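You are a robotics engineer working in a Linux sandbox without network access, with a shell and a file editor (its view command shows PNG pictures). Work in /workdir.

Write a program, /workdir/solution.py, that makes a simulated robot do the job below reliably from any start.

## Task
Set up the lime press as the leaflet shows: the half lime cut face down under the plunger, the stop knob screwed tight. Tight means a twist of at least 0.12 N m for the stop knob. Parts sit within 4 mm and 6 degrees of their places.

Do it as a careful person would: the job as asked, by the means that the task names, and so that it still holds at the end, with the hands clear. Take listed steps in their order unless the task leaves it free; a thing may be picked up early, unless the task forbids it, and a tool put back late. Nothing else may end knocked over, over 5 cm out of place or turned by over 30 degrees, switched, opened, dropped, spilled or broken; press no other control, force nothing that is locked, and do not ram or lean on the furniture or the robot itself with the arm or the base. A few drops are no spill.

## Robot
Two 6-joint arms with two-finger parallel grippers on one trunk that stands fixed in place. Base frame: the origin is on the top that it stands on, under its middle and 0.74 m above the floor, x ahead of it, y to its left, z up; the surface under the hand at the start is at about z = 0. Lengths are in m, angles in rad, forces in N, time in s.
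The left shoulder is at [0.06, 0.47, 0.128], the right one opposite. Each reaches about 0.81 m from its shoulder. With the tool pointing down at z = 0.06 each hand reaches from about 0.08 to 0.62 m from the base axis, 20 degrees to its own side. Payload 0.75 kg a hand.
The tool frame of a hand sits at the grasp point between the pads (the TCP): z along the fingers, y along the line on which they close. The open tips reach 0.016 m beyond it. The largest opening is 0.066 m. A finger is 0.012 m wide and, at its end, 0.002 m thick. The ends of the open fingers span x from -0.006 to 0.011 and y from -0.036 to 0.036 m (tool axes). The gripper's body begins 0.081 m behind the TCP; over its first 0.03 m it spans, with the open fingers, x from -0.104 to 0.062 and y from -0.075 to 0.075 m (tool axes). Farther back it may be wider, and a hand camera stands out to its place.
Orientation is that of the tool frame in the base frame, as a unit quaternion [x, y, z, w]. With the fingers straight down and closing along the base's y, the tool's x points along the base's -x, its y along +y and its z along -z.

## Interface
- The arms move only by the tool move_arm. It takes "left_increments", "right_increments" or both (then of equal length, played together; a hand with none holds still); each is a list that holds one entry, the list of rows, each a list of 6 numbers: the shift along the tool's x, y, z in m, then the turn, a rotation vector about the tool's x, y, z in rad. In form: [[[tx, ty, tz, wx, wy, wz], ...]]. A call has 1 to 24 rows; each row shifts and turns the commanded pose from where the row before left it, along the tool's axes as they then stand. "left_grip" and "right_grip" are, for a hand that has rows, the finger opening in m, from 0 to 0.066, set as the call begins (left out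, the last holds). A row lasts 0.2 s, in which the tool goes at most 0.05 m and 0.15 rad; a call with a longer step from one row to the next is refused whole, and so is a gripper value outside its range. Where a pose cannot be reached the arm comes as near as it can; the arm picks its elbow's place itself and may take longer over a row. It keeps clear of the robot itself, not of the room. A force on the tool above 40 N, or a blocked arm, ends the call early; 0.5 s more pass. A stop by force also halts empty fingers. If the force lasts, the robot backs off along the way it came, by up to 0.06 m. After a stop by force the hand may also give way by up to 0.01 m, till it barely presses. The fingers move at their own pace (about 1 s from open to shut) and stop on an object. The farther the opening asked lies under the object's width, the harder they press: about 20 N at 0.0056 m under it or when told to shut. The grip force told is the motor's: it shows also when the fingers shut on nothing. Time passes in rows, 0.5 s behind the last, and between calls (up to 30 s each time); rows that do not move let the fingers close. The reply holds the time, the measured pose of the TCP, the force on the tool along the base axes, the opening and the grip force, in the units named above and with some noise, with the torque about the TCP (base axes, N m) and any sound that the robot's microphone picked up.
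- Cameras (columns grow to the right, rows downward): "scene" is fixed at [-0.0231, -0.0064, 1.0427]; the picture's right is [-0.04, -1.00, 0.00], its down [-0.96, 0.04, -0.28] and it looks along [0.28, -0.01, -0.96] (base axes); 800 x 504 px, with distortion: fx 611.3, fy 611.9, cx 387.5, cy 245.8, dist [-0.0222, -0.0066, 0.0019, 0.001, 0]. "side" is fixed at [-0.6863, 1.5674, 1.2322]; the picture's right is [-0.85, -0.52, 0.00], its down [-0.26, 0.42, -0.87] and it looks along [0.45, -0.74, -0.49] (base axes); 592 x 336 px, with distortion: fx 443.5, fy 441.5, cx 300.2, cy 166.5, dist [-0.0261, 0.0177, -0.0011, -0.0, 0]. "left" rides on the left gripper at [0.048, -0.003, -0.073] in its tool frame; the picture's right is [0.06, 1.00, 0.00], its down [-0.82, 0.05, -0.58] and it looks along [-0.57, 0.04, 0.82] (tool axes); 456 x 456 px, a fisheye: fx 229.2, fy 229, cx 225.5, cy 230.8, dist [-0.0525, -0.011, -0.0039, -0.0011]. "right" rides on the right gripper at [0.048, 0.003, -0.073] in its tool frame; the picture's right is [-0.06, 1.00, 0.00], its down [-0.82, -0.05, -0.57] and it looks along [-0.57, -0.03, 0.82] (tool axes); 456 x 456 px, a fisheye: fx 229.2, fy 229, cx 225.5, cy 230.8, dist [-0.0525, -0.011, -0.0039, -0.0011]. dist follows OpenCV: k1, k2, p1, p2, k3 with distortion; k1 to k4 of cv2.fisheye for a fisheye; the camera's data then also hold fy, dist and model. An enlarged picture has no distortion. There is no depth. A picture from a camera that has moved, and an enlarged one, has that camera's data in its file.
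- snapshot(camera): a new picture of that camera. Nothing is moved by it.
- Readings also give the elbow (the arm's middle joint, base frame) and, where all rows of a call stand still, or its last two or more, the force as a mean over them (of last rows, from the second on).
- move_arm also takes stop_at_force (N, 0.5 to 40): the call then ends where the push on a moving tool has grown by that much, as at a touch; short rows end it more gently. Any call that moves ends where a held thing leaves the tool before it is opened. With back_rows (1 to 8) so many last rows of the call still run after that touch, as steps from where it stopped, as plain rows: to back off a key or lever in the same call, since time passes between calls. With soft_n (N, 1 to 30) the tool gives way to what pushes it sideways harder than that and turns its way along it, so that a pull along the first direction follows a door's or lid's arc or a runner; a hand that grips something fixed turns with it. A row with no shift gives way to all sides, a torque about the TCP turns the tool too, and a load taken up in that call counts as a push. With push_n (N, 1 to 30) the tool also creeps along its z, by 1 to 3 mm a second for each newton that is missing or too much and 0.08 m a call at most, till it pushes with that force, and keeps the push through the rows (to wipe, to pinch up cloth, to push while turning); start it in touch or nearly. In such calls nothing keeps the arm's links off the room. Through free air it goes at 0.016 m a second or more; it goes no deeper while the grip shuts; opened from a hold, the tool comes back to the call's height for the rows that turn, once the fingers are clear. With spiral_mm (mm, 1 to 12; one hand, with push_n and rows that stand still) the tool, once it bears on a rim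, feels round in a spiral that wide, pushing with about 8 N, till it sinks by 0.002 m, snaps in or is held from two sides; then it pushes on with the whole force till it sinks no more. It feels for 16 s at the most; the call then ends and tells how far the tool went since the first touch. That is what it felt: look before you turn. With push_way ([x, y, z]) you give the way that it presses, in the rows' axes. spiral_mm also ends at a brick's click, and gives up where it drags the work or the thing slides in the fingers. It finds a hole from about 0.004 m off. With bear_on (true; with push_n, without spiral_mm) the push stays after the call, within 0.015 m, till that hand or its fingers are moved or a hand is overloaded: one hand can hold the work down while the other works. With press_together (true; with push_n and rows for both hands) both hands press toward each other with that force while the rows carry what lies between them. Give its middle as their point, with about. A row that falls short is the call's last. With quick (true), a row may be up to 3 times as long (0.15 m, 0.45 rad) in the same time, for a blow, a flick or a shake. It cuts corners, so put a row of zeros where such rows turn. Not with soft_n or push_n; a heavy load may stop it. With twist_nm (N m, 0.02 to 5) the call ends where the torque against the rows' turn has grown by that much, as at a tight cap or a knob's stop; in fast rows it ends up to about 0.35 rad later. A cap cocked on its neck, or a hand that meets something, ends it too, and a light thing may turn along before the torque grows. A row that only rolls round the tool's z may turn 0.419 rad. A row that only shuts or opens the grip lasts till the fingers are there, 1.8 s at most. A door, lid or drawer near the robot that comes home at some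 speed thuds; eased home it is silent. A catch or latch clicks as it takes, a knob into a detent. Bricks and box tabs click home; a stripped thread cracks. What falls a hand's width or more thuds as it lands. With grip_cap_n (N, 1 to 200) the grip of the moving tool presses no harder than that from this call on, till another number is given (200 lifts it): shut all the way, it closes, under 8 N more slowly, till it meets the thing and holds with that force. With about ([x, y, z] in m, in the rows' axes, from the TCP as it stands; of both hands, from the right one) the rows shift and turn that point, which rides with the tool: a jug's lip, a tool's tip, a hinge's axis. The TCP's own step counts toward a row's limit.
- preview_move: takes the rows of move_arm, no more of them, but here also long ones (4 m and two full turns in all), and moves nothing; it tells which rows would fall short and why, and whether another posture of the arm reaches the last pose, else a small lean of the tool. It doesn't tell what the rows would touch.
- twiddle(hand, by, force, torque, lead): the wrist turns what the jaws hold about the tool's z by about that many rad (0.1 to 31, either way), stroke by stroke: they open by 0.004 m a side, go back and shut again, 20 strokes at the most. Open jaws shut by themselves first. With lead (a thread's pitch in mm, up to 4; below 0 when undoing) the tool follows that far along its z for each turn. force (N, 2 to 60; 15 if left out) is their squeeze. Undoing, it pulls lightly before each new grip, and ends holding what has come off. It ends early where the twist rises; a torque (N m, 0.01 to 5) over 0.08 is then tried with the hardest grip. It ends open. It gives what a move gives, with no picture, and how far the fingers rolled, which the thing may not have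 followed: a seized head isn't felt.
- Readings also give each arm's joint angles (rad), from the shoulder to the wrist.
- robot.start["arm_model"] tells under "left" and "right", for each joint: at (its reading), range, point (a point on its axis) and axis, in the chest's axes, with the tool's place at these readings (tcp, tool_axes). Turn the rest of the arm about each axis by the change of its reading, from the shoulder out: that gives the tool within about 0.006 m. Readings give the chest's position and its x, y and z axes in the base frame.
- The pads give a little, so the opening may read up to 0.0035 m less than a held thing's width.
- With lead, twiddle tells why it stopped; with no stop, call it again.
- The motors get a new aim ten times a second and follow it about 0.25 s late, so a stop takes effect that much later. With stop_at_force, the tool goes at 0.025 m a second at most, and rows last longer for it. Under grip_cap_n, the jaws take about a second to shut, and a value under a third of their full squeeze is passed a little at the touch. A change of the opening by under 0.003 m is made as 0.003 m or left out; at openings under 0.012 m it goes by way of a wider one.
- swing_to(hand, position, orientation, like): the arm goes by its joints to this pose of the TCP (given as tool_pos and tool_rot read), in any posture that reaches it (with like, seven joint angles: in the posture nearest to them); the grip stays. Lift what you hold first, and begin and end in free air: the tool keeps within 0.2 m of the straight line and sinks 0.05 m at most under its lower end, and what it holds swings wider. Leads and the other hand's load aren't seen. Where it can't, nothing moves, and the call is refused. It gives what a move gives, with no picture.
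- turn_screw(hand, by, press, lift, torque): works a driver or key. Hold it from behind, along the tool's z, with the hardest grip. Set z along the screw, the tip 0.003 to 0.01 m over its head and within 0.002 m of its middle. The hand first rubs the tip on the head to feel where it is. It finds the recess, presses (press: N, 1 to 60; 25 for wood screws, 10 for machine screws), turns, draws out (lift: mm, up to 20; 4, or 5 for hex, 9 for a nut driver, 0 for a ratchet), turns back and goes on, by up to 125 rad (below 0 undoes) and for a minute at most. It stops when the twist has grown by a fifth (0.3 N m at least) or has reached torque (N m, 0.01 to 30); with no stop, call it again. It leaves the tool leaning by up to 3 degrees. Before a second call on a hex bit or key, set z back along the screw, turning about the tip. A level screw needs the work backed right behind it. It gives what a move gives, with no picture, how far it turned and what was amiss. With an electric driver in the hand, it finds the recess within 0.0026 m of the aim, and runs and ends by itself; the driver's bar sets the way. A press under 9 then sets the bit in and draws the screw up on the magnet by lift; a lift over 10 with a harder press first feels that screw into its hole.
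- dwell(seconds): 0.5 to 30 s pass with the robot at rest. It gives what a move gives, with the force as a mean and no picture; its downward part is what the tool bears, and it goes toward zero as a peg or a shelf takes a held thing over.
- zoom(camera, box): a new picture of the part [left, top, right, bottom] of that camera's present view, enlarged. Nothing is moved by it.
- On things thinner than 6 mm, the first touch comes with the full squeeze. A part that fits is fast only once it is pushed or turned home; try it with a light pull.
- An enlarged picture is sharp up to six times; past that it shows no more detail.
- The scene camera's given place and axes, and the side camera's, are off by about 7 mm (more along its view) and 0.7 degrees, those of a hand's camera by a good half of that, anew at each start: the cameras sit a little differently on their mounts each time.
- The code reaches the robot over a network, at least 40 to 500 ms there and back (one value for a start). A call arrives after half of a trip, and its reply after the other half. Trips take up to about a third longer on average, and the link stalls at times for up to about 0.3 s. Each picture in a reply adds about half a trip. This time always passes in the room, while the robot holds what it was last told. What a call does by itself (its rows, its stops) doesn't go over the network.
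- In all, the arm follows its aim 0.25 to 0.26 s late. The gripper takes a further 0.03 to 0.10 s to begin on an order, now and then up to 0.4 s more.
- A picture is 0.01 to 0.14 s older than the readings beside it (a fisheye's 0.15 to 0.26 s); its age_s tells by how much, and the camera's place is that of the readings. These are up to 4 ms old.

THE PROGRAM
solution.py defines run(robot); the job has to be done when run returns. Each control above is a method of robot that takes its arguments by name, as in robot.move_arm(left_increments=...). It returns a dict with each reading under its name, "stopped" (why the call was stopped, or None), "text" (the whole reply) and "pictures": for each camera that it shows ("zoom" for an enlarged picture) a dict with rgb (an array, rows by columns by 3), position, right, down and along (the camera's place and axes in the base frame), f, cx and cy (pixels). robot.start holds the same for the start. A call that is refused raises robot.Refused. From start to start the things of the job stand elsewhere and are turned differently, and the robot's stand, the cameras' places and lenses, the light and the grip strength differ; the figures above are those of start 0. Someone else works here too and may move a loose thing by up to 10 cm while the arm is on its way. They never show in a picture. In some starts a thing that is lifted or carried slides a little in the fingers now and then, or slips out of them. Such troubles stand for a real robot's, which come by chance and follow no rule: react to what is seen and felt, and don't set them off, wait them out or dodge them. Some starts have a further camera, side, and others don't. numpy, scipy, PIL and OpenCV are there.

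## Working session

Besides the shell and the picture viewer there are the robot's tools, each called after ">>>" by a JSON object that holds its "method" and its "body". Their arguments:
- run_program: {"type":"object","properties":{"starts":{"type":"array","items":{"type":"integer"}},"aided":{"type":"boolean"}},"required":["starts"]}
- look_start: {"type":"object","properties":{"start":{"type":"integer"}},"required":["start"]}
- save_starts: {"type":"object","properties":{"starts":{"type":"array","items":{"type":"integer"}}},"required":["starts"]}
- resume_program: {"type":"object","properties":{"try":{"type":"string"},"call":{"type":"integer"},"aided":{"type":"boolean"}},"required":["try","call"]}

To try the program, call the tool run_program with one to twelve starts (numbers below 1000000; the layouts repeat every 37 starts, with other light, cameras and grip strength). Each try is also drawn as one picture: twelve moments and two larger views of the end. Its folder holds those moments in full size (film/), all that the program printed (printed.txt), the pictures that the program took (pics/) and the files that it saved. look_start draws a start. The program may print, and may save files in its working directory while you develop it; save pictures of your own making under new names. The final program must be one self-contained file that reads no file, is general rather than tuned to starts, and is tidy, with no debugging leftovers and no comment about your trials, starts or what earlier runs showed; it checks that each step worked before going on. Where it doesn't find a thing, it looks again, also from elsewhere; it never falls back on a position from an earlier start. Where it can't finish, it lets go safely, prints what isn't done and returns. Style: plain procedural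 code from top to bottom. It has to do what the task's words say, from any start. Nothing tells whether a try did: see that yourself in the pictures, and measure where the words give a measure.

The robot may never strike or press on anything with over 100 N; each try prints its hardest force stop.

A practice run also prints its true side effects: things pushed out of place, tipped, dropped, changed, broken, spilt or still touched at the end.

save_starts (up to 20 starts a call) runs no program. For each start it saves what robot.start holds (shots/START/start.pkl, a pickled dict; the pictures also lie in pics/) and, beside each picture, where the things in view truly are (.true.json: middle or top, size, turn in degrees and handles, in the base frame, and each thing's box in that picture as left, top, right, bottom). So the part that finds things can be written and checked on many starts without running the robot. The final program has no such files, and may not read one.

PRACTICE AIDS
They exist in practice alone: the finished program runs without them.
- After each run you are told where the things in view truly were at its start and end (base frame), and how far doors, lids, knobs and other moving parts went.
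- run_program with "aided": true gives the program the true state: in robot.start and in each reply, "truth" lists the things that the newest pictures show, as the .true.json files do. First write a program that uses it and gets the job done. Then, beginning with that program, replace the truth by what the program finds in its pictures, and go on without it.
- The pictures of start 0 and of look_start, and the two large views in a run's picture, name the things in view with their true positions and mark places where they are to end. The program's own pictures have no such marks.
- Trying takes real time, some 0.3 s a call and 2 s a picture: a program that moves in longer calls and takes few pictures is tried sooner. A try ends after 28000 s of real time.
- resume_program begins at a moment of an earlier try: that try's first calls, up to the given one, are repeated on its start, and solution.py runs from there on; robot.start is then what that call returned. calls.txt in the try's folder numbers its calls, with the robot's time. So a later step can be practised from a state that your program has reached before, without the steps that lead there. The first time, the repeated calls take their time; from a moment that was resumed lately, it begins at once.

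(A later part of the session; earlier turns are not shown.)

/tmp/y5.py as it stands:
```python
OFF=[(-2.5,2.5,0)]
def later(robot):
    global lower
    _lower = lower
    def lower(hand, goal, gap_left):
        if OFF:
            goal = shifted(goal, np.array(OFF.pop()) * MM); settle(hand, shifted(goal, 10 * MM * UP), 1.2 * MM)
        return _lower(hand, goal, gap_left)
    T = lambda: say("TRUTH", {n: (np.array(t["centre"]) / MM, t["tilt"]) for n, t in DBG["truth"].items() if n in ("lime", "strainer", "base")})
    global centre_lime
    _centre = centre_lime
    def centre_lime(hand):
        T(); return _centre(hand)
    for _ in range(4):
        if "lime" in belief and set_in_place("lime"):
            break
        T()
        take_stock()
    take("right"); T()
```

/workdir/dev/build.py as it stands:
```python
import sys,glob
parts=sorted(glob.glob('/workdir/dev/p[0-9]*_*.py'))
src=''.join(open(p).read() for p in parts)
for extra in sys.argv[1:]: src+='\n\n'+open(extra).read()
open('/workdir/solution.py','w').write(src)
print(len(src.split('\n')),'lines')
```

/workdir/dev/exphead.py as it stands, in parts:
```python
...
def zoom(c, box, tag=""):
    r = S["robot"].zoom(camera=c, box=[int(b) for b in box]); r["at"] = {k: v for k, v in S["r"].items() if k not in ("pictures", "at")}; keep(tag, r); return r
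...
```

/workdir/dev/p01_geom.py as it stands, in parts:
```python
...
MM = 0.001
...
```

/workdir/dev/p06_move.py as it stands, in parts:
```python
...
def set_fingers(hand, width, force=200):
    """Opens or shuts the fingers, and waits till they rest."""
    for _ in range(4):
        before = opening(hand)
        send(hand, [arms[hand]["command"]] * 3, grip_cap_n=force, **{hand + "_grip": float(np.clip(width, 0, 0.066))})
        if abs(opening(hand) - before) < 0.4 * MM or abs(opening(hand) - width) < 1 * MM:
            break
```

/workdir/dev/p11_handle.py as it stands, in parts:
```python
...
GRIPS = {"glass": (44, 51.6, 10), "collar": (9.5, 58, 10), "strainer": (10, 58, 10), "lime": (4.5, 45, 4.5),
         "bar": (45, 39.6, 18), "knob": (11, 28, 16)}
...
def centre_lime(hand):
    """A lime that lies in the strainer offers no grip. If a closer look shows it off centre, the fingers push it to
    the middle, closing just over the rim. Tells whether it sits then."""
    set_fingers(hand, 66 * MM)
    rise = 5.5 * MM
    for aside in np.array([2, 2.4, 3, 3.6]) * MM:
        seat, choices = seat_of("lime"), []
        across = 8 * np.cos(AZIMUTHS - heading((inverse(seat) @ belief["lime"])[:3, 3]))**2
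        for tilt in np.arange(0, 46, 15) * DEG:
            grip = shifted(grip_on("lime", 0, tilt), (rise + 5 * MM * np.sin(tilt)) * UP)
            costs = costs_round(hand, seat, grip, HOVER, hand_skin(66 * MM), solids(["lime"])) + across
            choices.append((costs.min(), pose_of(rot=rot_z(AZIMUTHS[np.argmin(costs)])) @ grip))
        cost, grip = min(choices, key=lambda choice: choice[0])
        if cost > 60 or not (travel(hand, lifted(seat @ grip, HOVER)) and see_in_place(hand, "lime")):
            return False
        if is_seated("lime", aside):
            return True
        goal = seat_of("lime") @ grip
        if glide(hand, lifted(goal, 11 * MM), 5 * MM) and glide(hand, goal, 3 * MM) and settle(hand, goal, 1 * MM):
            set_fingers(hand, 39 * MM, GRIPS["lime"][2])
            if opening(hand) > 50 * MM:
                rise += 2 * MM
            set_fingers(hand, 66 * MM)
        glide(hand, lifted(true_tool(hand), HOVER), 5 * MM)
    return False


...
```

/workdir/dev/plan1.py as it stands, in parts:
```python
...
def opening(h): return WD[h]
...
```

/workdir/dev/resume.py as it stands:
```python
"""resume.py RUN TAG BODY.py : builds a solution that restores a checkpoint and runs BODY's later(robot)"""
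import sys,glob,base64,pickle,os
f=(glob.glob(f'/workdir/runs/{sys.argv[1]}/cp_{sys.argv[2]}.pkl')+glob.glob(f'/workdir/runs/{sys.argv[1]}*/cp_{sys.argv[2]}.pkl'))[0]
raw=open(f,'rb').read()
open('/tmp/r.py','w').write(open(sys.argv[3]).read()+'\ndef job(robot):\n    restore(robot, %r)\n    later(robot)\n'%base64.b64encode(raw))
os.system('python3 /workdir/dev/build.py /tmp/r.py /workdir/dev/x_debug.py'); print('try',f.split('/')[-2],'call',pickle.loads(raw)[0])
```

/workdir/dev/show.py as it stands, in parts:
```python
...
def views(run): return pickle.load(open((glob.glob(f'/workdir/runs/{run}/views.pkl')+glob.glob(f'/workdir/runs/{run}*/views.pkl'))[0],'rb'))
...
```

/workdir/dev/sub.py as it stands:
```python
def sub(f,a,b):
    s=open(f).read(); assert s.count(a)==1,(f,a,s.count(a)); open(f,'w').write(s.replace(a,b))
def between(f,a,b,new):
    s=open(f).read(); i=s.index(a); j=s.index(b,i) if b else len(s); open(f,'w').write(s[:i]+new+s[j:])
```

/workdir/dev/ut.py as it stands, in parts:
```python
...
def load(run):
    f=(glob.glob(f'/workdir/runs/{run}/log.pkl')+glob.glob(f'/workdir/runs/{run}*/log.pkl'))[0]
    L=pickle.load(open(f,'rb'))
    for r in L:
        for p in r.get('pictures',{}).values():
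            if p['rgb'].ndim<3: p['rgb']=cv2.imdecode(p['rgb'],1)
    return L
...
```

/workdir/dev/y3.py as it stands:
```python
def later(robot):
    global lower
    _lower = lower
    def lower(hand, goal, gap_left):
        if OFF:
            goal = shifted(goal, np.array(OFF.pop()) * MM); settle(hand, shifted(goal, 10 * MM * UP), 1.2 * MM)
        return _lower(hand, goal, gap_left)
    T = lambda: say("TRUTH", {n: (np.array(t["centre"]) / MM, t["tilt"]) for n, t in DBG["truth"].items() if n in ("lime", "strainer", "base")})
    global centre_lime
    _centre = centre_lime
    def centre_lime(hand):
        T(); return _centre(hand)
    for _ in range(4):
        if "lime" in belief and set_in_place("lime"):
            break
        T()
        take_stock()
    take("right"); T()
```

```bash
cd /workdir/dev; grep -E "TRUTH|is_seated|set_fingers|lower|centre_lime|set_in_place" $(ls -d ../runs/* | tail -1)/debug.txt | cut -c1-220; (echo "OFF=[(-2.5,2.5,0)]"; cat y3.py) > /tmp/y5.py; python3 resume.py 064_start517 lime /tmp/y5.py
```

```text
 219.9 c0 is_seated lime False miss [  -0.3 -213.2  -88.7] tilt 0.0 
 221.4 c1 set_fingers right  65.0 -> 65.9 F 0.1 
 248.8 c14 set_fingers right  0.0 -> 42.6 F 5.2 
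 277.8 c29 lower right True miss [-0.2  0.3 -8.8] at [299.2  60.2 124.5] 
 279.4 c30 set_fingers right  54.0 -> 54.4 F 0.1 
 281.6 c32 is_seated lime False miss [2.6 1.8 0.8] tilt 0.3 
 281.6 TRUTH {'base': (array([300.,  58.,  92.]), 0), 'strainer': (array([301.,  58.,  95.]), 0), 'lime': (array([302.,  60., 113.]), 0)}
 283.8 c33 set_fingers right  66.0 -> 65.9 F 0.0 
 290.1 c36 is_seated lime False miss [2.7 1.8 1. ] tilt 0.3 
 297.9 c40 set_fingers right  39.0 -> 40.6 F 3.6 
 299.7 c41 set_fingers right  66.0 -> 65.6 F 0.1 
 303.6 c44 is_seated lime True miss [-1.5 -0.1  1. ] tilt 0.5 
 303.6 c44 centre_lime right True  
 303.6 c44 set_in_place lime True  (11s)
 303.6 TRUTH {'base': (array([300.,  58.,  92.]), 0), 'strainer': (array([301.,  58.,  95.]), 0), 'lime': (array([298.,  58., 113.]), 0)}
1933 lines
try 064_start517 call 107
```

>>> {"method": "resume_program", "body": {"try": "064_start517", "call": 107, "aided": true}}

```text
start 517: the program ran to its end; ended at 375 s after 63 calls; force stops 0; side effects: none; picture: runs/069_start517/film.png
truly, at the start (base frame, m): lime press base middle [0.265, 0.083, 0.092], turned 40.0 degrees; juice glass middle [0.292, -0.283, 0.04], turned -96.0 degrees; drip collar middle [0.209, -0.176, 0.011], turned -10.0 degrees; pip strainer middle [0.222, -0.363, 0.009], turned 0.0 degrees; half lime middle [0.262, -0.07, 0.023], turned -177.0 degrees; plunger bar middle [0.486, -0.198, 0.038], turned 59.0 degrees; stop knob middle [0.363, -0.209, 0.024], turned -29.0 degrees; press board middle [0.35, -0.191, 0.005], turned -91.0 degrees; lime press leaflet middle [0.585, 0.168, 0.133], turned -93.0 degrees
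truly, at the end (base frame, m): lime press base middle [0.265, 0.083, 0.092], turned 40.0 degrees; juice glass middle [0.265, 0.084, 0.048], turned 89.0 degrees; drip collar middle [0.266, 0.084, 0.082], turned 149.0 degrees; pip strainer middle [0.267, 0.085, 0.095], turned 17.0 degrees; half lime middle [0.268, 0.085, 0.113], turned -122.0 degrees; plunger bar middle [0.487, -0.198, 0.038], turned 60.0 degrees; stop knob middle [0.364, -0.21, 0.024], turned -29.0 degrees; press board middle [0.351, -0.192, 0.005], turned -91.0 degrees; lime press leaflet middle [0.585, 0.168, 0.133], turned -93.0 degrees
```

```bash
cd /workdir/dev; grep -E "TRUTH|is_seated|set_fingers|lower|centre_lime|set_in_place" $(ls -d ../runs/* | tail -1)/debug.txt | cut -c1-220
```

```text
 243.4 c0 is_seated lime False miss [  -3.3 -154.2  -88.9] tilt 0.0 
 244.9 c1 set_fingers right  65.0 -> 66.0 F 0.0 
 268.1 c13 set_fingers right  0.0 -> 41.8 F 5.4 
 288.0 c26 lower right True miss [ 0.5 -0.5 -7.5] at [268.9  82.2 123.9] 
 290.8 c27 set_fingers right  54.0 -> 53.7 F 0.1 
 293.2 c29 is_seated lime False miss [-1.8  2.2  0.6] tilt 1.4 
 293.2 TRUTH {'base': (array([265.,  83.,  92.]), 0), 'strainer': (array([264.,  86.,  95.]), 0), 'lime': (array([263.,  86., 113.]), 0)}
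 296.3 c30 set_fingers right  66.0 -> 65.8 F 0.1 
 309.5 c34 is_seated lime False miss [-1.4  2.3  0.9] tilt 1.1 
 317.8 c38 set_fingers right  39.0 -> 46.0 F 5.3 
 320.1 c39 set_fingers right  66.0 -> 65.5 F 0.1 
 327.4 c42 is_seated lime False miss [-0.9  2.6  0.7] tilt 0.5 
 337.2 c47 set_fingers right  39.0 -> 56.8 F 3.5 
 338.8 c48 set_fingers right  66.0 -> 65.8 F 0.0 
 343.3 c51 is_seated lime False miss [2.3 3.2 1.4] tilt 0.6 
 354.6 c56 set_fingers right  39.0 -> 40.8 F 4.6 
 356.8 c57 set_fingers right  66.0 -> 65.8 F 0.0 
 374.2 c62 is_seated lime True miss [2.5 1.5 0.5] tilt 0.6 
 374.2 c62 centre_lime right True  (7s)
 374.2 c62 set_in_place lime True  (15s)
 374.2 TRUTH {'base': (array([265.,  83.,  92.]), 0), 'strainer': (array([267.,  85.,  95.]), 0), 'lime': (array([268.,  85., 113.]), 0)}
```

```bash
cd /workdir; awk '$1>=290' runs/069_start517/debug.txt | cut -c1-200; python3 - <<'EOF'
import pickle, numpy as np
np.set_printoptions(precision=3, suppress=True)
V=pickle.load(open('/workdir/runs/069_start517/views.pkl','rb'))
for k,v in enumerate(V):
    if v['name']=='lime' and k>len(V)-12:
        T=v['tool']['right']; print(k, T[:3,3], 'y',T[:3,1],'z',T[:3,2]); 
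print(np.linalg.inv(T)@v['pose'])
EOF
```

```text
 290.8 c27 set_fingers right  54.0 -> 53.7 F 0.1 
 293.2 c28 glide right True miss [ 1.1 -0.4  1.4] [ 0.1 -0.4 -0.4] at [267.8  82.5 157.5] F [1.8, 2.0, -4.8] 
 293.2 c28 let_go right   
 293.2 #20 c29 fit right base share 0.67 n 346 step [ 0.  0. -0.] [0.1 0.1 0. ] | vs truth [ 1.6  1.2 -0.5] tilt 0.1/0.0
 293.2 #21 c29 fit right lime share 0.84 n 63 step [-1.9  2.2  0.6] [ 0.7  1.2 -0. ] | vs truth [ 1.7  0.9 -1.2] tilt 1.4/0.0
 293.2 c29 see_in_place right lime True  
 293.2 c29 is_seated lime False miss [-1.8  2.2  0.6] tilt 1.4 
 293.2 TRUTH {'base': (array([265.,  83.,  92.]), 0), 'strainer': (array([264.,  86.,  95.]), 0), 'lime': (array([263.,  86., 113.]), 0)}
 296.3 c30 set_fingers right  66.0 -> 65.8 F 0.1 
 309.5 c33 travel right True miss [ 3.6 -0.2 -2.8] [-0.9 -0.4 -0.4] at [259.9  81.6 163.8] F [-0.1, -0.3, 2.5] 
 309.5 #22 c34 fit right base share 0.81 n 233 step [ 1.8  0.5 -0.8] [ 0.1 -0.1 -0.1] | vs truth [ 3.1  1.6 -1.3] tilt 0.2/0.0
 309.5 #23 c34 fit right lime share 0.88 n 48 step [-1.5  2.3  1. ] [ 1.1 -0.3  0. ] | vs truth [ 2.4  1.  -0.7] tilt 1.1/0.0
 309.5 c34 see_in_place right lime True  
 309.5 c34 is_seated lime False miss [-1.4  2.3  0.9] tilt 1.1 
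 312.1 c35 glide right True miss [0.5 0.5 1.1] [ 0.1 -0.3 -0.1] at [263.7  81.  135.9] F [-0.2, 0.1, 3.8] 
 313.8 c36 glide right True miss [ 0.2 -0.2  0.5] [ 0.  -0.1  0.2] at [264.   81.7 125.5] F [1.4, 1.0, 3.6] 
 313.8 c36 settle right True miss [ 0.2 -0.2  0.5] [ 0.  -0.1  0.2] at [264.   81.7 125.5] F [1.4, 1.0, 3.6] 
 317.8 c38 set_fingers right  39.0 -> 46.0 F 5.3 
 320.1 c39 set_fingers right  66.0 -> 65.5 F 0.1 
 322.5 c40 glide right True miss [-0.8  0.   2.6] [ 0.3  0.3 -0.1] at [261.   83.8 156.1] F [0.3, 2.1, -4.0] 
 327.4 c41 travel right True miss [1.4 1.8 3. ] [ 0.1 -0.2  0.1] at [261.6  81.1 158. ] F [-1.1, -6.1, 0.7] 
 327.4 #24 c42 fit right base share 0.76 n 286 step [ 1.5 -1.2 -1. ] [-0.1 -0.2 -0.3] | vs truth [ 3.5  0.2 -1.5] tilt 0.2/0.0
 327.4 #25 c42 fit right lime share 0.90 n 63 step [-1.   2.6  0.9] [ 0.4 -0.4  0. ] | vs truth [ 3.5  0.9 -0.9] tilt 0.5/0.0
 327.4 c42 see_in_place right lime True  
 327.4 c42 is_seated lime False miss [-0.9  2.6  0.7] tilt 0.5 
 329.9 c43 glide right True miss [-0.1 -0.1  0.7] [-0.1 -0.3 -0. ] at [263.7  82.5 136.2] F [0.2, 0.7, 3.5] 
 331.5 c44 glide right True miss [-0.9 -0.4  0.6] [-0.2  0.  -0. ] at [264.4  82.7 125.4] F [-0.6, 0.8, 4.1] 
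 333.9 c45 settle right True miss [-0.2 -0.4  0.6] [0.1 0.2 0.1] at [263.8  82.7 125.4] F [-0.4, 0.9, 3.7] 
 337.2 c47 set_fingers right  39.0 -> 56.8 F 3.5 
 338.8 c48 set_fingers right  66.0 -> 65.8 F 0.0 
 341.2 c49 glide right True miss [0.4 0.5 2.1] [ 0.2 -0.1 -0.1] at [262.4  82.1 154.2] F [1.6, 2.5, -4.7] 
 343.3 c50 travel right True miss [0.9 0.4 0.4] [-0.  -0.2 -0.1] at [262.4  82.4 162.6] F [-2.2, -12.6, -3.2] 
 343.3 #26 c51 fit right base share 0.78 n 295 step [0.6 0.4 0.1] [ 0.1 -0.   0.2] | vs truth [ 3.4  1.  -0.4] tilt 0.2/0.0
 343.3 #27 c51 fit right lime share 0.83 n 60 step [2.2 3.2 1.6] [-0.5 -0.1 -0. ] | vs truth [ 3.2  0.9 -0.2] tilt 0.5/0.0
 343.3 c51 see_in_place right lime True  
 343.3 c51 is_seated lime False miss [2.3 3.2 1.4] tilt 0.6 
 345.8 c52 glide right True miss [0.1 0.7 1.2] [0.  0.1 0.2] at [263.7  82.1 137.8] F [-0.1, 1.6, 3.3] 
 347.3 c53 glide right True miss [-1.8  0.4  0.5] [-0.   0.   0.2] at [265.5  82.5 127.5] F [-1.4, 1.3, 3.1] 
 349.7 c54 settle right True miss [-0.7 -0.5  0.1] [ 0.2  0.  -0. ] at [264.4  83.4 127.9] F [-0.3, 1.1, 3.8] 
 354.6 c56 set_fingers right  39.0 -> 40.8 F 4.6 
 356.8 c57 set_fingers right  66.0 -> 65.8 F 0.0 
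 359.2 c58 glide right True miss [-0.3  0.   3.7] [0.2 0.1 0. ] at [264.8  83.1 155.6] F [0.0, 0.9, -4.1] 
 374.2 c61 travel right True miss [-2.5  2.   4.3] [ 0.6  0.6 -0.1] at [275.5  77.5 159.1] F [7.9, 11.7, -0.4] 
 374.2 #28 c62 fit right base share 0.70 n 360 step [-2.5  0.9  0.2] [0.2 0.1 0.3] | vs truth [ 0.7  1.6 -0.3] tilt 0.2/0.0
 374.2 #29 c62 fit right lime share 0.86 n 48 step [2.6 1.5 0.6] [ 0.6  0.  -0. ] | vs truth [ 1.2  1.3 -1.2] tilt 0.6/0.0
 374.2 c62 see_in_place right lime True  
 374.2 c62 is_seated lime True miss [2.5 1.5 0.5] tilt 0.6 
 374.2 c62 centre_lime right True  (7s)
 374.2 c62 set_in_place lime True  (15s)
 374.2 TRUTH {'base': (array([265.,  83.,  92.]), 0), 'strainer': (array([267.,  85.,  95.]), 0), 'lime': (array([268.,  85., 113.]), 0)}
21 [0.268 0.083 0.158] y [-0.767 -0.642  0.01 ] z [-0.456  0.534 -0.711]
23 [0.259 0.081 0.164] y [-0.791  0.612  0.017] z [ 0.298  0.408 -0.863]
25 [0.261 0.082 0.159] y [-0.465  0.885  0.003] z [ 0.438  0.232 -0.868]
27 [0.262 0.082 0.162] y [-0.368  0.93   0.   ] z [ 0.462  0.184 -0.868]
29 [0.276 0.077 0.159] y [-0.698 -0.716  0.001] z [-0.498  0.484 -0.719]
[[-0.06  -0.817 -0.573  0.049]
 [ 0.998 -0.049 -0.035  0.002]
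 [ 0.    -0.574  0.819 -0.08 ]
 [ 0.     0.     0.     1.   ]]
```

```bash
cd /workdir; python3 - <<'EOF'
import pickle, numpy as np
np.set_printoptions(precision=1, suppress=True)
for run,lo,hi in (('069_start517',35,58),('066_start518',37,42),('068_start519',37,42)):
    print(run)
    for m in pickle.load(open(f'/workdir/runs/{run}/moves.pkl','rb')):
        if lo<=m['n']+1<=hi: print(m['n']+1, np.array(m['pos'])*1000, m['W'][:3], m['options'])
EOF
cat > solution.py <<'EOF'
def run(robot):
    r = robot.snapshot(camera="right")
    robot.zoom(camera="right", box=[100, 130, 360, 390])
    import numpy as np
    for cam in ("side", "scene"):
        try:
            p = robot.snapshot(camera=cam)["pictures"][cam]
        except robot.Refused:
            continue
        d = np.array([0.265, 0.083, 0.11]) - p["position"]
        u, v = p["cx"] + p["f"] * (d @ p["right"]) / (d @ p["along"]), p["cy"] + p["f"] * (d @ p["down"]) / (d @ p["along"])
        robot.zoom(camera=cam, box=[u - 30, v - 25, u + 30, v + 25])
EOF
tail -70 runs/069_start517/calls.txt | head -55 | tail -22
```

```text
069_start517
35 [260.1  83.2 135.5] [-0.2  0.1  3.8] {}
36 [260.3  83.9 125.1] [1.4 1.  3.6] {}
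37 [256.3  85.8 123.1] [0.1 3.4 5.1] {'grip_cap_n': 4.5, 'right_grip': 0.039}
38 [256.3  85.8 123.1] [0.8 3.  4.3] {'grip_cap_n': 4.5, 'right_grip': 0.039}
39 [256.3  86.1 123.3] [1.4 5.7 1.6] {'grip_cap_n': 200, 'right_grip': 0.066}
40 [257.3  85.9 155.8] [ 0.3  2.1 -4. ] {}
41 [257.7  83.3 157.9] [-1.1 -6.1  0.7] {}
43 [260.2  84.3 135.5] [0.2 0.7 3.5] {}
44 [260.9  84.6 124.7] [-0.6  0.8  4.1] {}
45 [260.2  84.6 124.7] [-0.4  0.9  3.7] {}
46 [259.6  84.6 122.3] [-0.1  1.8  3. ] {'grip_cap_n': 4.5, 'right_grip': 0.039}
47 [259.6  84.5 122.2] [0.4 0.7 3.2] {'grip_cap_n': 4.5, 'right_grip': 0.039}
48 [259.3  84.2 120.6] [-1.4 -7.6 -0.5] {'grip_cap_n': 200, 'right_grip': 0.066}
49 [258.8  84.  153.6] [ 1.6  2.5 -4.7] {}
50 [258.8  84.3 162.1] [ -2.2 -12.6  -3.2] {}
52 [260.1  84.2 137.5] [-0.1  1.6  3.3] {}
53 [261.9  84.6 127.2] [-1.4  1.3  3.1] {}
54 [260.8  85.5 127.6] [-0.3  1.1  3.8] {}
55 [260.9  84.9 124.1] [-1.8 -6.4  0.6] {'grip_cap_n': 4.5, 'right_grip': 0.039}
56 [260.9  85.  124.1] [-0.7 -6.2  1.4] {'grip_cap_n': 4.5, 'right_grip': 0.039}
57 [260.9  85.  124. ] [1.4 5.  2.8] {'grip_cap_n': 200, 'right_grip': 0.066}
58 [261.1  85.2 155.4] [ 0.   0.9 -4.1] {}
066_start518
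37 [297.7  59.2 141.3] [0.9 0.4 2.7] {}
38 [298.6  59.5 133. ] [0.8 1.4 2.5] {}
39 [299.7  59.5 132.4] [-1.  -1.1  2.5] {'grip_cap_n': 4.5, 'right_grip': 0.039}
40 [299.7  59.5 132.4] [-2.3 -1.6  1.8] {'grip_cap_n': 4.5, 'right_grip': 0.039}
41 [299.8  59.4 131.9] [-0.3 -0.9  1.4] {'grip_cap_n': 200, 'right_grip': 0.066}
42 [300.7  59.1 165.2] [ 0.4  2.1 -5.9] {}
068_start519
37 [299.4  58.  135.2] [ 8.8 16.2  2.6] {}
38 [298.6  58.4 126.1] [ 8.9 15.7  1.2] {}
39 [297.   58.5 126.9] [ 1.3  2.3 -0.4] {'grip_cap_n': 4.5, 'right_grip': 0.039}
40 [296.9  58.6 127.4] [ 2.1  3.3 -0.2] {'grip_cap_n': 4.5, 'right_grip': 0.039}
41 [297.1  58.9 127.8] [ 5.   9.5 -0.3] {'grip_cap_n': 200, 'right_grip': 0.066}
42 [295.6  57.5 164.9] [ -7.5 -13.2  -3.1] {}
134 290.8 s move_arm
135 293.2 s move_arm
136 293.3 s snapshot
137 296.3 s move_arm
138 303.1 s move_arm
139 308.5 s move_arm
140 309.5 s move_arm
141 309.6 s snapshot
142 312.1 s move_arm
143 313.8 s move_arm
144 316.4 s move_arm
145 317.8 s move_arm
146 320.1 s move_arm
147 322.5 s move_arm
148 327.4 s move_arm
149 327.5 s snapshot
150 329.9 s move_arm
151 331.5 s move_arm
152 333.9 s move_arm
153 335.8 s move_arm
154 337.2 s move_arm
155 338.8 s move_arm
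```

```bash
cd /workdir/dev; cat p06_move.py; python3 - <<'EOF'
import pickle, numpy as np, glob
np.set_printoptions(precision=1, suppress=True)
for f in sorted(glob.glob('/workdir/runs/064_start*/moves.pkl')):
    M=pickle.load(open(f,'rb')); out=[]
    for a,b in zip(M,M[1:]):
        if 'right_grip' in b['options'] and 'right_grip' not in a['options'] and a['hand']==b['hand']:
            out.append(round((b['pos'][2]-a['pos'][2])*1000,1))
    print(f.split('/')[-2], out)
EOF
```

```text
# ---------------------------------------------------------------- moving

def friction_band(hand, q):
    """How far each joint's command has to lead before it turns backward, and forward."""
    reach = np.linalg.norm((links_at(hand, q)[1] - SHOULDER[hand])[:2])
    return -np.array([3.5, 2 + 52 * reach, 14, 2, 4, 2.5]) / 1000, np.array([3.5, 0, 0, 2, 4, 2.5]) / 1000


def steps_between(hand, a, b, pace):
    """Joint angles from a (left out) to b, at most pace apart at the tool."""
    way = gap(tool_at(hand, b), tool_at(hand, a))
    count = int(max(np.linalg.norm(way[:3]), 0.3 * np.linalg.norm(b - a), 0.3 * np.linalg.norm(way[3:])) / pace) + 1
    return list(np.linspace(a, b, count + 1)[1:])


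def send(hand, commands, **options):
    """Plays joint commands as rows. Gives whether they ran to the end."""
    arm = arms[hand]
    poses = [tool_at(hand, arm["command"])]
    for a, b in zip([arm["command"]] + commands, commands):
        poses += [tool_at(hand, q) for q in steps_between(hand, a, b, 42 * MM)]
    steps = [inverse(a) @ b for a, b in zip(poses, poses[1:])]
    rows = [np.r_[step[:3, 3], vector_of(step[:3, :3])].tolist() for step in steps] + [[0.0] * 6]
    arm["command"] = (commands or [arm["command"]])[-1]
    for first in range(0, len(rows), 24):
        try:
            now["reading"] = now["robot"].move_arm(**{hand + "_increments": [rows[first:first + 24]]}, **options)
            halted = now["reading"]["stopped"] or "out of reach" in now["reading"]["text"]
        except now["robot"].Refused:
            halted = True
        astray = gap(tool_at(hand, arm["command"]), tool_at(hand, joints(hand)))
        lost = first + 24 >= len(rows) and (np.linalg.norm(astray[:3]) > 0.045 or np.linalg.norm(astray[3:]) > 0.12)
        if halted or lost:
            arm.update(command=joints(hand), trim=np.zeros(6), adrift=True)
            return False
    return True


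def follow(hand, path, touching=False, **options):
    """Moves through joint readings, leading each joint by its friction, and learns from where it comes to rest."""
    arm, start = arms[hand], joints(hand)
    lead, commands = arm["command"] - start, []
    for before, q in zip([start] + path, path):
        back, forth = friction_band(hand, q) + arm["trim"]
        lead = np.clip(lead + 12 * (q - before), back, forth)
        commands.append(q + lead)
    through = send(hand, commands, **options)
    end = joints(hand)
    forget_slack(hand, 0.3 * np.linalg.norm(end - start))
    if through and not touching:
        lag, last_way = arm["command"] - end, path[-1] - ([start] + path)[-2]
        sliding = (np.abs(end - start) > 0.004) & (np.abs(last_way) > 0.002) & ((end - start) * last_way > 0)
        change = np.where(sliding, 0.55 * (lag - np.where(last_way > 0, forth, back)), lag - np.clip(lag, back, forth))
        arm["trim"] = np.clip(arm["trim"] + change, -0.02, 0.02)
    return through


def in_reach(hand, tool):
    return joint_room(joints_for(hand, tool)).min() > -0.05


def straight(hand, start, goal, pace):
    """Joint readings along the straight way between two tool poses, as far as the arm reaches."""
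    way, path = gap(goal, start), []
    count = int(max(np.linalg.norm(way[:3]), 0.3 * np.linalg.norm(way[3:])) / pace) + 1
    for pose in (nudged(start, way * (i + 1) / count) for i in range(count)):
        if not in_reach(hand, pose):
            break
        path.append(joints_for(hand, pose))
    return path or [joints_for(hand, start)]


def glide(hand, goal, pace=8 * MM, **options):
    return follow(hand, straight(hand, true_tool(hand), goal, pace), **options)


def is_near(hand, goal, within):
    """Whether the tool is at a pose. Its height counts less."""
    miss = gap(goal, true_tool(hand))
    return np.linalg.norm(miss[:3] * [1, 1, 0.6]) < within and np.linalg.norm(miss[3:]) < 14 * within


def settle(hand, goal, within, tries=3):
    """Brings the tool to rest at a pose. It always comes from above, so that the joints slide rather than jerk."""
    for _ in range(tries if in_reach(hand, goal) else 0):
        if is_near(hand, goal, within):
            break
        path = straight(hand, true_tool(hand), shifted(goal, 11 * MM * UP), 5 * MM)
        if not follow(hand, path + path[-1:] + straight(hand, true_tool(hand, path[-1]), goal, 3 * MM)):
            return False
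    return is_near(hand, goal, 3 * within)


def set_fingers(hand, width, force=200):
    """Opens or shuts the fingers, and waits till they rest."""
    for _ in range(4):
        before = opening(hand)
        send(hand, [arms[hand]["command"]] * 3, grip_cap_n=force, **{hand + "_grip": float(np.clip(width, 0, 0.066))})
        if abs(opening(hand) - before) < 0.4 * MM or abs(opening(hand) - width) < 1 * MM:
            break
064_start502 [-1.1, -1.4, -1.7, 1.4, -0.8, -1.8, 1.2, -1.2, -1.0, 2.0, -0.7, 0.5, 1.9, -1.4, -0.5, 1.8, -1.0, 0.0]
064_start517 [0.2, -1.3, 0.1, 0.5, -0.1, -0.1, 1.4, -0.7, 0.0, 1.1, -1.4, -1.4, 0.5, -0.3, -0.3, 0.4, -1.3, 0.0]
064_start518 [-0.6, -0.5, -0.5, 2.0, -0.1, -0.5, 1.1, -2.8, -0.5, 0.1, -1.5, 0.5, -0.2, -3.3, -2.3, -1.7, 1.7, -1.0, -0.2, 0.5, -1.2, -2.4]
064_start519 [-0.3, -0.5, -0.2, 1.2, -1.0, -1.5, 1.5, -1.4, -0.3, 0.1, -0.9, 4.0, 1.0, -0.5, 0.4, 0.1, -0.5, -0.6]
```

```bash
cd /workdir/dev; python3 - <<'EOF'
from sub import *
f='p11_handle.py'
sub(f,"rise = 5.5 * MM","rise = 8 * MM")
sub(f,'set_fingers(hand, 39 * MM, GRIPS["lime"][2])','set_fingers(hand, 36 * MM, GRIPS["lime"][2])')
sub(f,'if opening(hand) > 50 * MM:','if opening(hand) > 44 * MM:')
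EOF
(echo "OFF=[(-2.5,2.5,0)]"; cat y3.py) > /tmp/y5.py; python3 resume.py 064_start517 lime /tmp/y5.py
```

```text
1933 lines
try 064_start517 call 107
```

>>> {"method": "resume_program", "body": {"try": "064_start517", "call": 107, "aided": true}}

```text
start 517: the program ran to its end; ended at 346 s after 52 calls; force stops 0; side effects: none; picture: runs/070_start517/film.png
truly, at the start (base frame, m): lime press base middle [0.265, 0.083, 0.092], turned 40.0 degrees; juice glass middle [0.292, -0.283, 0.04], turned -96.0 degrees; drip collar middle [0.209, -0.176, 0.011], turned -10.0 degrees; pip strainer middle [0.222, -0.363, 0.009], turned 0.0 degrees; half lime middle [0.262, -0.07, 0.023], turned -177.0 degrees; plunger bar middle [0.486, -0.198, 0.038], turned 59.0 degrees; stop knob middle [0.363, -0.209, 0.024], turned -29.0 degrees; press board middle [0.35, -0.191, 0.005], turned -91.0 degrees; lime press leaflet middle [0.585, 0.168, 0.133], turned -93.0 degrees
truly, at the end (base frame, m): lime press base middle [0.265, 0.083, 0.092], turned 40.0 degrees; juice glass middle [0.265, 0.084, 0.048], turned 79.0 degrees; drip collar middle [0.265, 0.085, 0.082], turned 121.0 degrees; pip strainer middle [0.264, 0.086, 0.095], turned -14.0 degrees; half lime middle [0.266, 0.086, 0.113], turned -167.0 degrees; plunger bar middle [0.486, -0.198, 0.038], turned 59.0 degrees; stop knob middle [0.363, -0.209, 0.024], turned -29.0 degrees; press board middle [0.35, -0.191, 0.005], turned -91.0 degrees; lime press leaflet middle [0.585, 0.168, 0.133], turned -93.0 degrees
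```

```bash
cd /workdir/dev; grep -E "TRUTH|is_seated|set_fingers|lower|centre_lime|set_in_place" $(ls -d ../runs/* | tail -1)/debug.txt | cut -c1-220; (echo "OFF=[(2.5,2.5,0)]"; cat y3.py) > /tmp/y5.py; python3 resume.py 064_start519 lime /tmp/y5.py
```

```text
 243.4 c0 is_seated lime False miss [  -3.3 -154.2  -88.9] tilt 0.0 
 244.9 c1 set_fingers right  65.0 -> 66.0 F 0.0 
 262.9 c11 set_fingers right  0.0 -> 43.0 F 3.2 
 282.9 c25 lower right True miss [ -0.8  -1.5 -11. ] at [269.4  83.5 128.5] 
 284.5 c26 set_fingers right  54.0 -> 54.0 F 0.1 
 286.6 c28 is_seated lime False miss [-0.4  3.2  0.8] tilt 0.8 
 286.6 TRUTH {'base': (array([265.,  83.,  92.]), 0), 'strainer': (array([264.,  86.,  95.]), 0), 'lime': (array([264.,  87., 113.]), 0)}
 289.1 c29 set_fingers right  66.0 -> 66.0 F 0.0 
 303.8 c33 is_seated lime False miss [0.2 3.5 0.9] tilt 0.9 
 312.3 c37 set_fingers right  36.0 -> 40.0 F 5.2 
 314.3 c38 set_fingers right  66.0 -> 66.0 F 0.0 
 317.9 c41 is_seated lime False miss [2.4 1.3 0.9] tilt 0.8 
 326.4 c45 set_fingers right  36.0 -> 40.3 F 4.4 
 328.2 c46 set_fingers right  66.0 -> 66.0 F 0.0 
 345.2 c51 is_seated lime True miss [1.4 2.  0.6] tilt 2.4 
 345.2 c51 centre_lime right True  (5s)
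 345.2 c51 set_in_place lime True  (11s)
 345.2 TRUTH {'base': (array([265.,  83.,  92.]), 0), 'strainer': (array([264.,  86.,  95.]), 0), 'lime': (array([266.,  86., 113.]), 0)}
1933 lines
try 064_start519 call 100
```

>>> {"method": "resume_program", "body": {"try": "064_start519", "call": 100, "aided": true}}

```text
start 519: the program ran to its end; ended at 297 s after 41 calls; force stops 0; side effects: none; picture: runs/071_start519/film.png
truly, at the start (base frame, m): lime press base middle [0.3, 0.058, 0.092], turned 89.0 degrees; juice glass middle [0.242, -0.425, 0.03], turned -120.0 degrees; drip collar middle [0.388, -0.363, 0.017], turned -159.0 degrees; pip strainer middle [0.217, -0.274, 0.019], turned -7.0 degrees; half lime middle [0.299, -0.155, 0.023], turned -85.0 degrees; plunger bar middle [0.42, -0.141, 0.042], turned 67.0 degrees; stop knob middle [0.334, -0.261, 0.024], turned 85.0 degrees; press board middle [0.326, -0.215, 0.005], turned -95.0 degrees; lime press leaflet middle [0.602, 0.094, 0.133], turned -92.0 degrees
truly, at the end (base frame, m): lime press base middle [0.3, 0.058, 0.092], turned 89.0 degrees; juice glass middle [0.3, 0.058, 0.048], turned -17.0 degrees; drip collar middle [0.299, 0.058, 0.082], turned -62.0 degrees; pip strainer middle [0.3, 0.058, 0.095], turned 131.0 degrees; half lime middle [0.3, 0.059, 0.113], turned -32.0 degrees; plunger bar middle [0.42, -0.141, 0.042], turned 67.0 degrees; stop knob middle [0.334, -0.261, 0.024], turned 85.0 degrees; lime press leaflet middle [0.602, 0.094, 0.133], turned -92.0 degrees; press board middle [0.326, -0.215, 0.005], turned -95.0 degrees
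```

```bash
cd /workdir/dev; grep -E "TRUTH|is_seated|set_fingers|lower|centre_lime|set_in_place" $(ls -d ../runs/* | tail -1)/debug.txt | cut -c1-220; (echo "OFF=[(1.5,2.5,0)]"; cat y3.py) > /tmp/y5.py; python3 resume.py 064_start518 lime /tmp/y5.py
```

```text
 219.9 c0 is_seated lime False miss [  -0.3 -213.2  -88.7] tilt 0.0 
 221.4 c1 set_fingers right  65.0 -> 65.9 F 0.1 
 245.2 c12 set_fingers right  0.0 -> 42.9 F 4.5 
 269.9 c25 lower right True miss [-0.6  0.7 -9.4] at [299.1  58.9 125.1] 
 272.1 c26 set_fingers right  54.0 -> 53.8 F 0.1 
 274.5 c28 is_seated lime False miss [3.3 2.3 2. ] tilt 0.2 
 274.5 TRUTH {'base': (array([300.,  58.,  92.]), 0), 'strainer': (array([300.,  58.,  95.]), 0), 'lime': (array([302.,  60., 115.]), 5)}
 276.7 c29 set_fingers right  66.0 -> 65.6 F 0.0 
 283.1 c32 is_seated lime False miss [3.  2.5 2.3] tilt 1.1 
 291.1 c36 set_fingers right  36.0 -> 40.3 F 3.6 
 292.9 c37 set_fingers right  66.0 -> 65.9 F 0.1 
 296.5 c40 is_seated lime True miss [0.1 0.5 0.9] tilt 0.5 
 296.5 c40 centre_lime right True  
 296.5 c40 set_in_place lime True  (12s)
 296.5 TRUTH {'base': (array([300.,  58.,  92.]), 0), 'strainer': (array([300.,  58.,  95.]), 0), 'lime': (array([300.,  59., 113.]), 0)}
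1933 lines
try 064_start518 call 109
```

>>> {"method": "resume_program", "body": {"try": "064_start518", "call": 109, "aided": true}}

```text
start 518: the program ran to its end; ended at 312 s after 32 calls; force stops 0; side effects: none; picture: runs/072_start518/film.png
truly, at the start (base frame, m): lime press base middle [0.293, 0.067, 0.092], turned -179.0 degrees; juice glass middle [0.244, -0.386, 0.03], turned 170.0 degrees; drip collar middle [0.202, -0.191, 0.012], turned 78.0 degrees; pip strainer middle [0.439, -0.089, 0.019], turned 27.0 degrees; half lime middle [0.313, -0.122, 0.023], turned 68.0 degrees; plunger bar middle [0.505, -0.23, 0.037], turned -37.0 degrees; stop knob middle [0.346, -0.21, 0.024], turned 38.0 degrees; press board middle [0.333, -0.208, 0.005], turned -91.0 degrees; lime press leaflet middle [0.607, 0.155, 0.133], turned -90.0 degrees
truly, at the end (base frame, m): lime press base middle [0.293, 0.067, 0.092], turned -179.0 degrees; juice glass middle [0.294, 0.067, 0.048], turned -16.0 degrees; drip collar middle [0.294, 0.068, 0.082], turned 167.0 degrees; pip strainer middle [0.294, 0.069, 0.095], turned 76.0 degrees; half lime middle [0.294, 0.069, 0.113], turned 160.0 degrees; plunger bar middle [0.505, -0.23, 0.037], turned -37.0 degrees; stop knob middle [0.347, -0.21, 0.024], turned 38.0 degrees; lime press leaflet middle [0.607, 0.155, 0.133], turned -90.0 degrees; press board middle [0.334, -0.208, 0.005], turned -91.0 degrees
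```

```bash
cd /workdir/dev; grep -E "TRUTH|is_seated|set_fingers|lower|centre_lime|set_in_place" $(ls -d ../runs/* | tail -1)/debug.txt | cut -c1-220; (echo "OFF=[(-3.0,3.0,0)]"; cat y3.py) > /tmp/y5.py; python3 resume.py 064_start502 lime /tmp/y5.py
```

```text
 249.9 c0 is_seated lime False miss [  19.9 -190.2  -89. ] tilt 0.0 
 251.4 c1 set_fingers right  65.0 -> 66.0 F 0.0 
 274.5 c12 set_fingers right  0.0 -> 42.2 F 5.3 
 307.6 c28 lower right True miss [-0.  -0.6 -8.2] at [298.2  69.3 125. ] 
 309.2 c29 set_fingers right  54.0 -> 54.1 F 0.0 
 311.4 c31 is_seated lime True miss [0.5 1.2 0.6] tilt 0.2 
 311.4 c31 set_in_place lime True  (12s)
 311.4 TRUTH {'base': (array([293.,  67.,  92.]), 0), 'strainer': (array([294.,  69.,  95.]), 0), 'lime': (array([294.,  69., 113.]), 0)}
1933 lines
try 064_start502 call 103
```

>>> {"method": "resume_program", "body": {"try": "064_start502", "call": 103, "aided": true}}

```text
start 502: the program ran to its end; ended at 393 s after 45 calls; force stops 0; side effects: none; picture: runs/073_start502/film.png
truly, at the start (base frame, m): lime press base middle [0.196, -0.031, 0.092], turned 66.0 degrees; juice glass middle [0.253, -0.469, 0.03], turned -12.0 degrees; drip collar middle [0.377, -0.09, 0.011], turned 120.0 degrees; pip strainer middle [0.452, -0.292, 0.009], turned 54.0 degrees; half lime middle [0.153, -0.305, 0.017], turned -56.0 degrees; plunger bar middle [0.363, -0.28, 0.042], turned -89.0 degrees; stop knob middle [0.291, -0.291, 0.024], turned 49.0 degrees; press board middle [0.285, -0.3, 0.005], turned -90.0 degrees
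truly, at the end (base frame, m): lime press base middle [0.196, -0.031, 0.092], turned 66.0 degrees; juice glass middle [0.196, -0.031, 0.048], turned -109.0 degrees; drip collar middle [0.195, -0.031, 0.082], turned -108.0 degrees; pip strainer middle [0.196, -0.03, 0.095], turned 94.0 degrees; half lime middle [0.195, -0.031, 0.113], turned -80.0 degrees; plunger bar middle [0.363, -0.28, 0.042], turned -89.0 degrees; stop knob middle [0.291, -0.291, 0.024], turned 49.0 degrees; press board middle [0.285, -0.3, 0.005], turned -90.0 degrees; lime press leaflet middle [0.551, 0.039, 0.133], turned -87.0 degrees
```

```bash
cd /workdir/dev; grep -E "TRUTH|is_seated|set_fingers|lower|centre_lime|set_in_place" $(ls -d ../runs/* | tail -1)/debug.txt | cut -c1-220; python3 build.py
```

```text
 281.1 c0 is_seated lime False miss [ -37.1 -277.   -97.4] tilt 2.5 
 283.2 c1 set_fingers right  65.0 -> 66.0 F 0.1 
 315.5 c13 set_fingers right  0.0 -> 42.3 F 4.6 
 348.2 c27 lower right True miss [ 0.3  0.4 -6.9] at [198.2 -26.  123.9] 
 350.1 c28 set_fingers right  54.0 -> 54.3 F 0.0 
 352.7 c30 is_seated lime False miss [-4.3  3.   3.5] tilt 4.3 
 352.7 TRUTH {'base': (array([196., -31.,  92.]), 0), 'strainer': (array([196., -30.,  95.]), 0), 'lime': (array([192., -28., 115.]), 6)}
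 355.8 c31 set_fingers right  66.0 -> 66.0 F 0.0 
 370.2 c35 is_seated lime False miss [-5.   3.6  2.4] tilt 0.0 
 383.3 c40 set_fingers right  36.0 -> 39.6 F 4.4 
 385.5 c41 set_fingers right  66.0 -> 65.7 F 0.0 
 390.6 c44 is_seated lime True miss [-0.7  0.1  0.7] tilt 0.1 
 390.6 c44 centre_lime right True  (3s)
 390.6 c44 set_in_place lime True  (14s)
 390.6 TRUTH {'base': (array([196., -31.,  92.]), 0), 'strainer': (array([196., -30.,  95.]), 0), 'lime': (array([195., -31., 113.]), 0)}
1790 lines
```

```bash
cd /workdir/dev; python3 build.py; cp ../solution.py clean_v5.py; awk 'length>120' ../solution.py | wc -l; grep -nE 'open\(|pickle|truth|DBG' ../solution.py; diff clean_v4.py clean_v5.py
```

```text
1790 lines
0
1531a1532
>     rise = 8 * MM
1536c1537
<             grip = shifted(grip_on("lime", 0, tilt), 6 * MM * UP)
---
>             grip = shifted(grip_on("lime", 0, tilt), (rise + 5 * MM * np.sin(tilt)) * UP)
1546c1547,1549
<             set_fingers(hand, 42.5 * MM, GRIPS["lime"][2])
---
>             set_fingers(hand, 36 * MM, GRIPS["lime"][2])
>             if opening(hand) > 44 * MM:
>                 rise += 2 * MM
```

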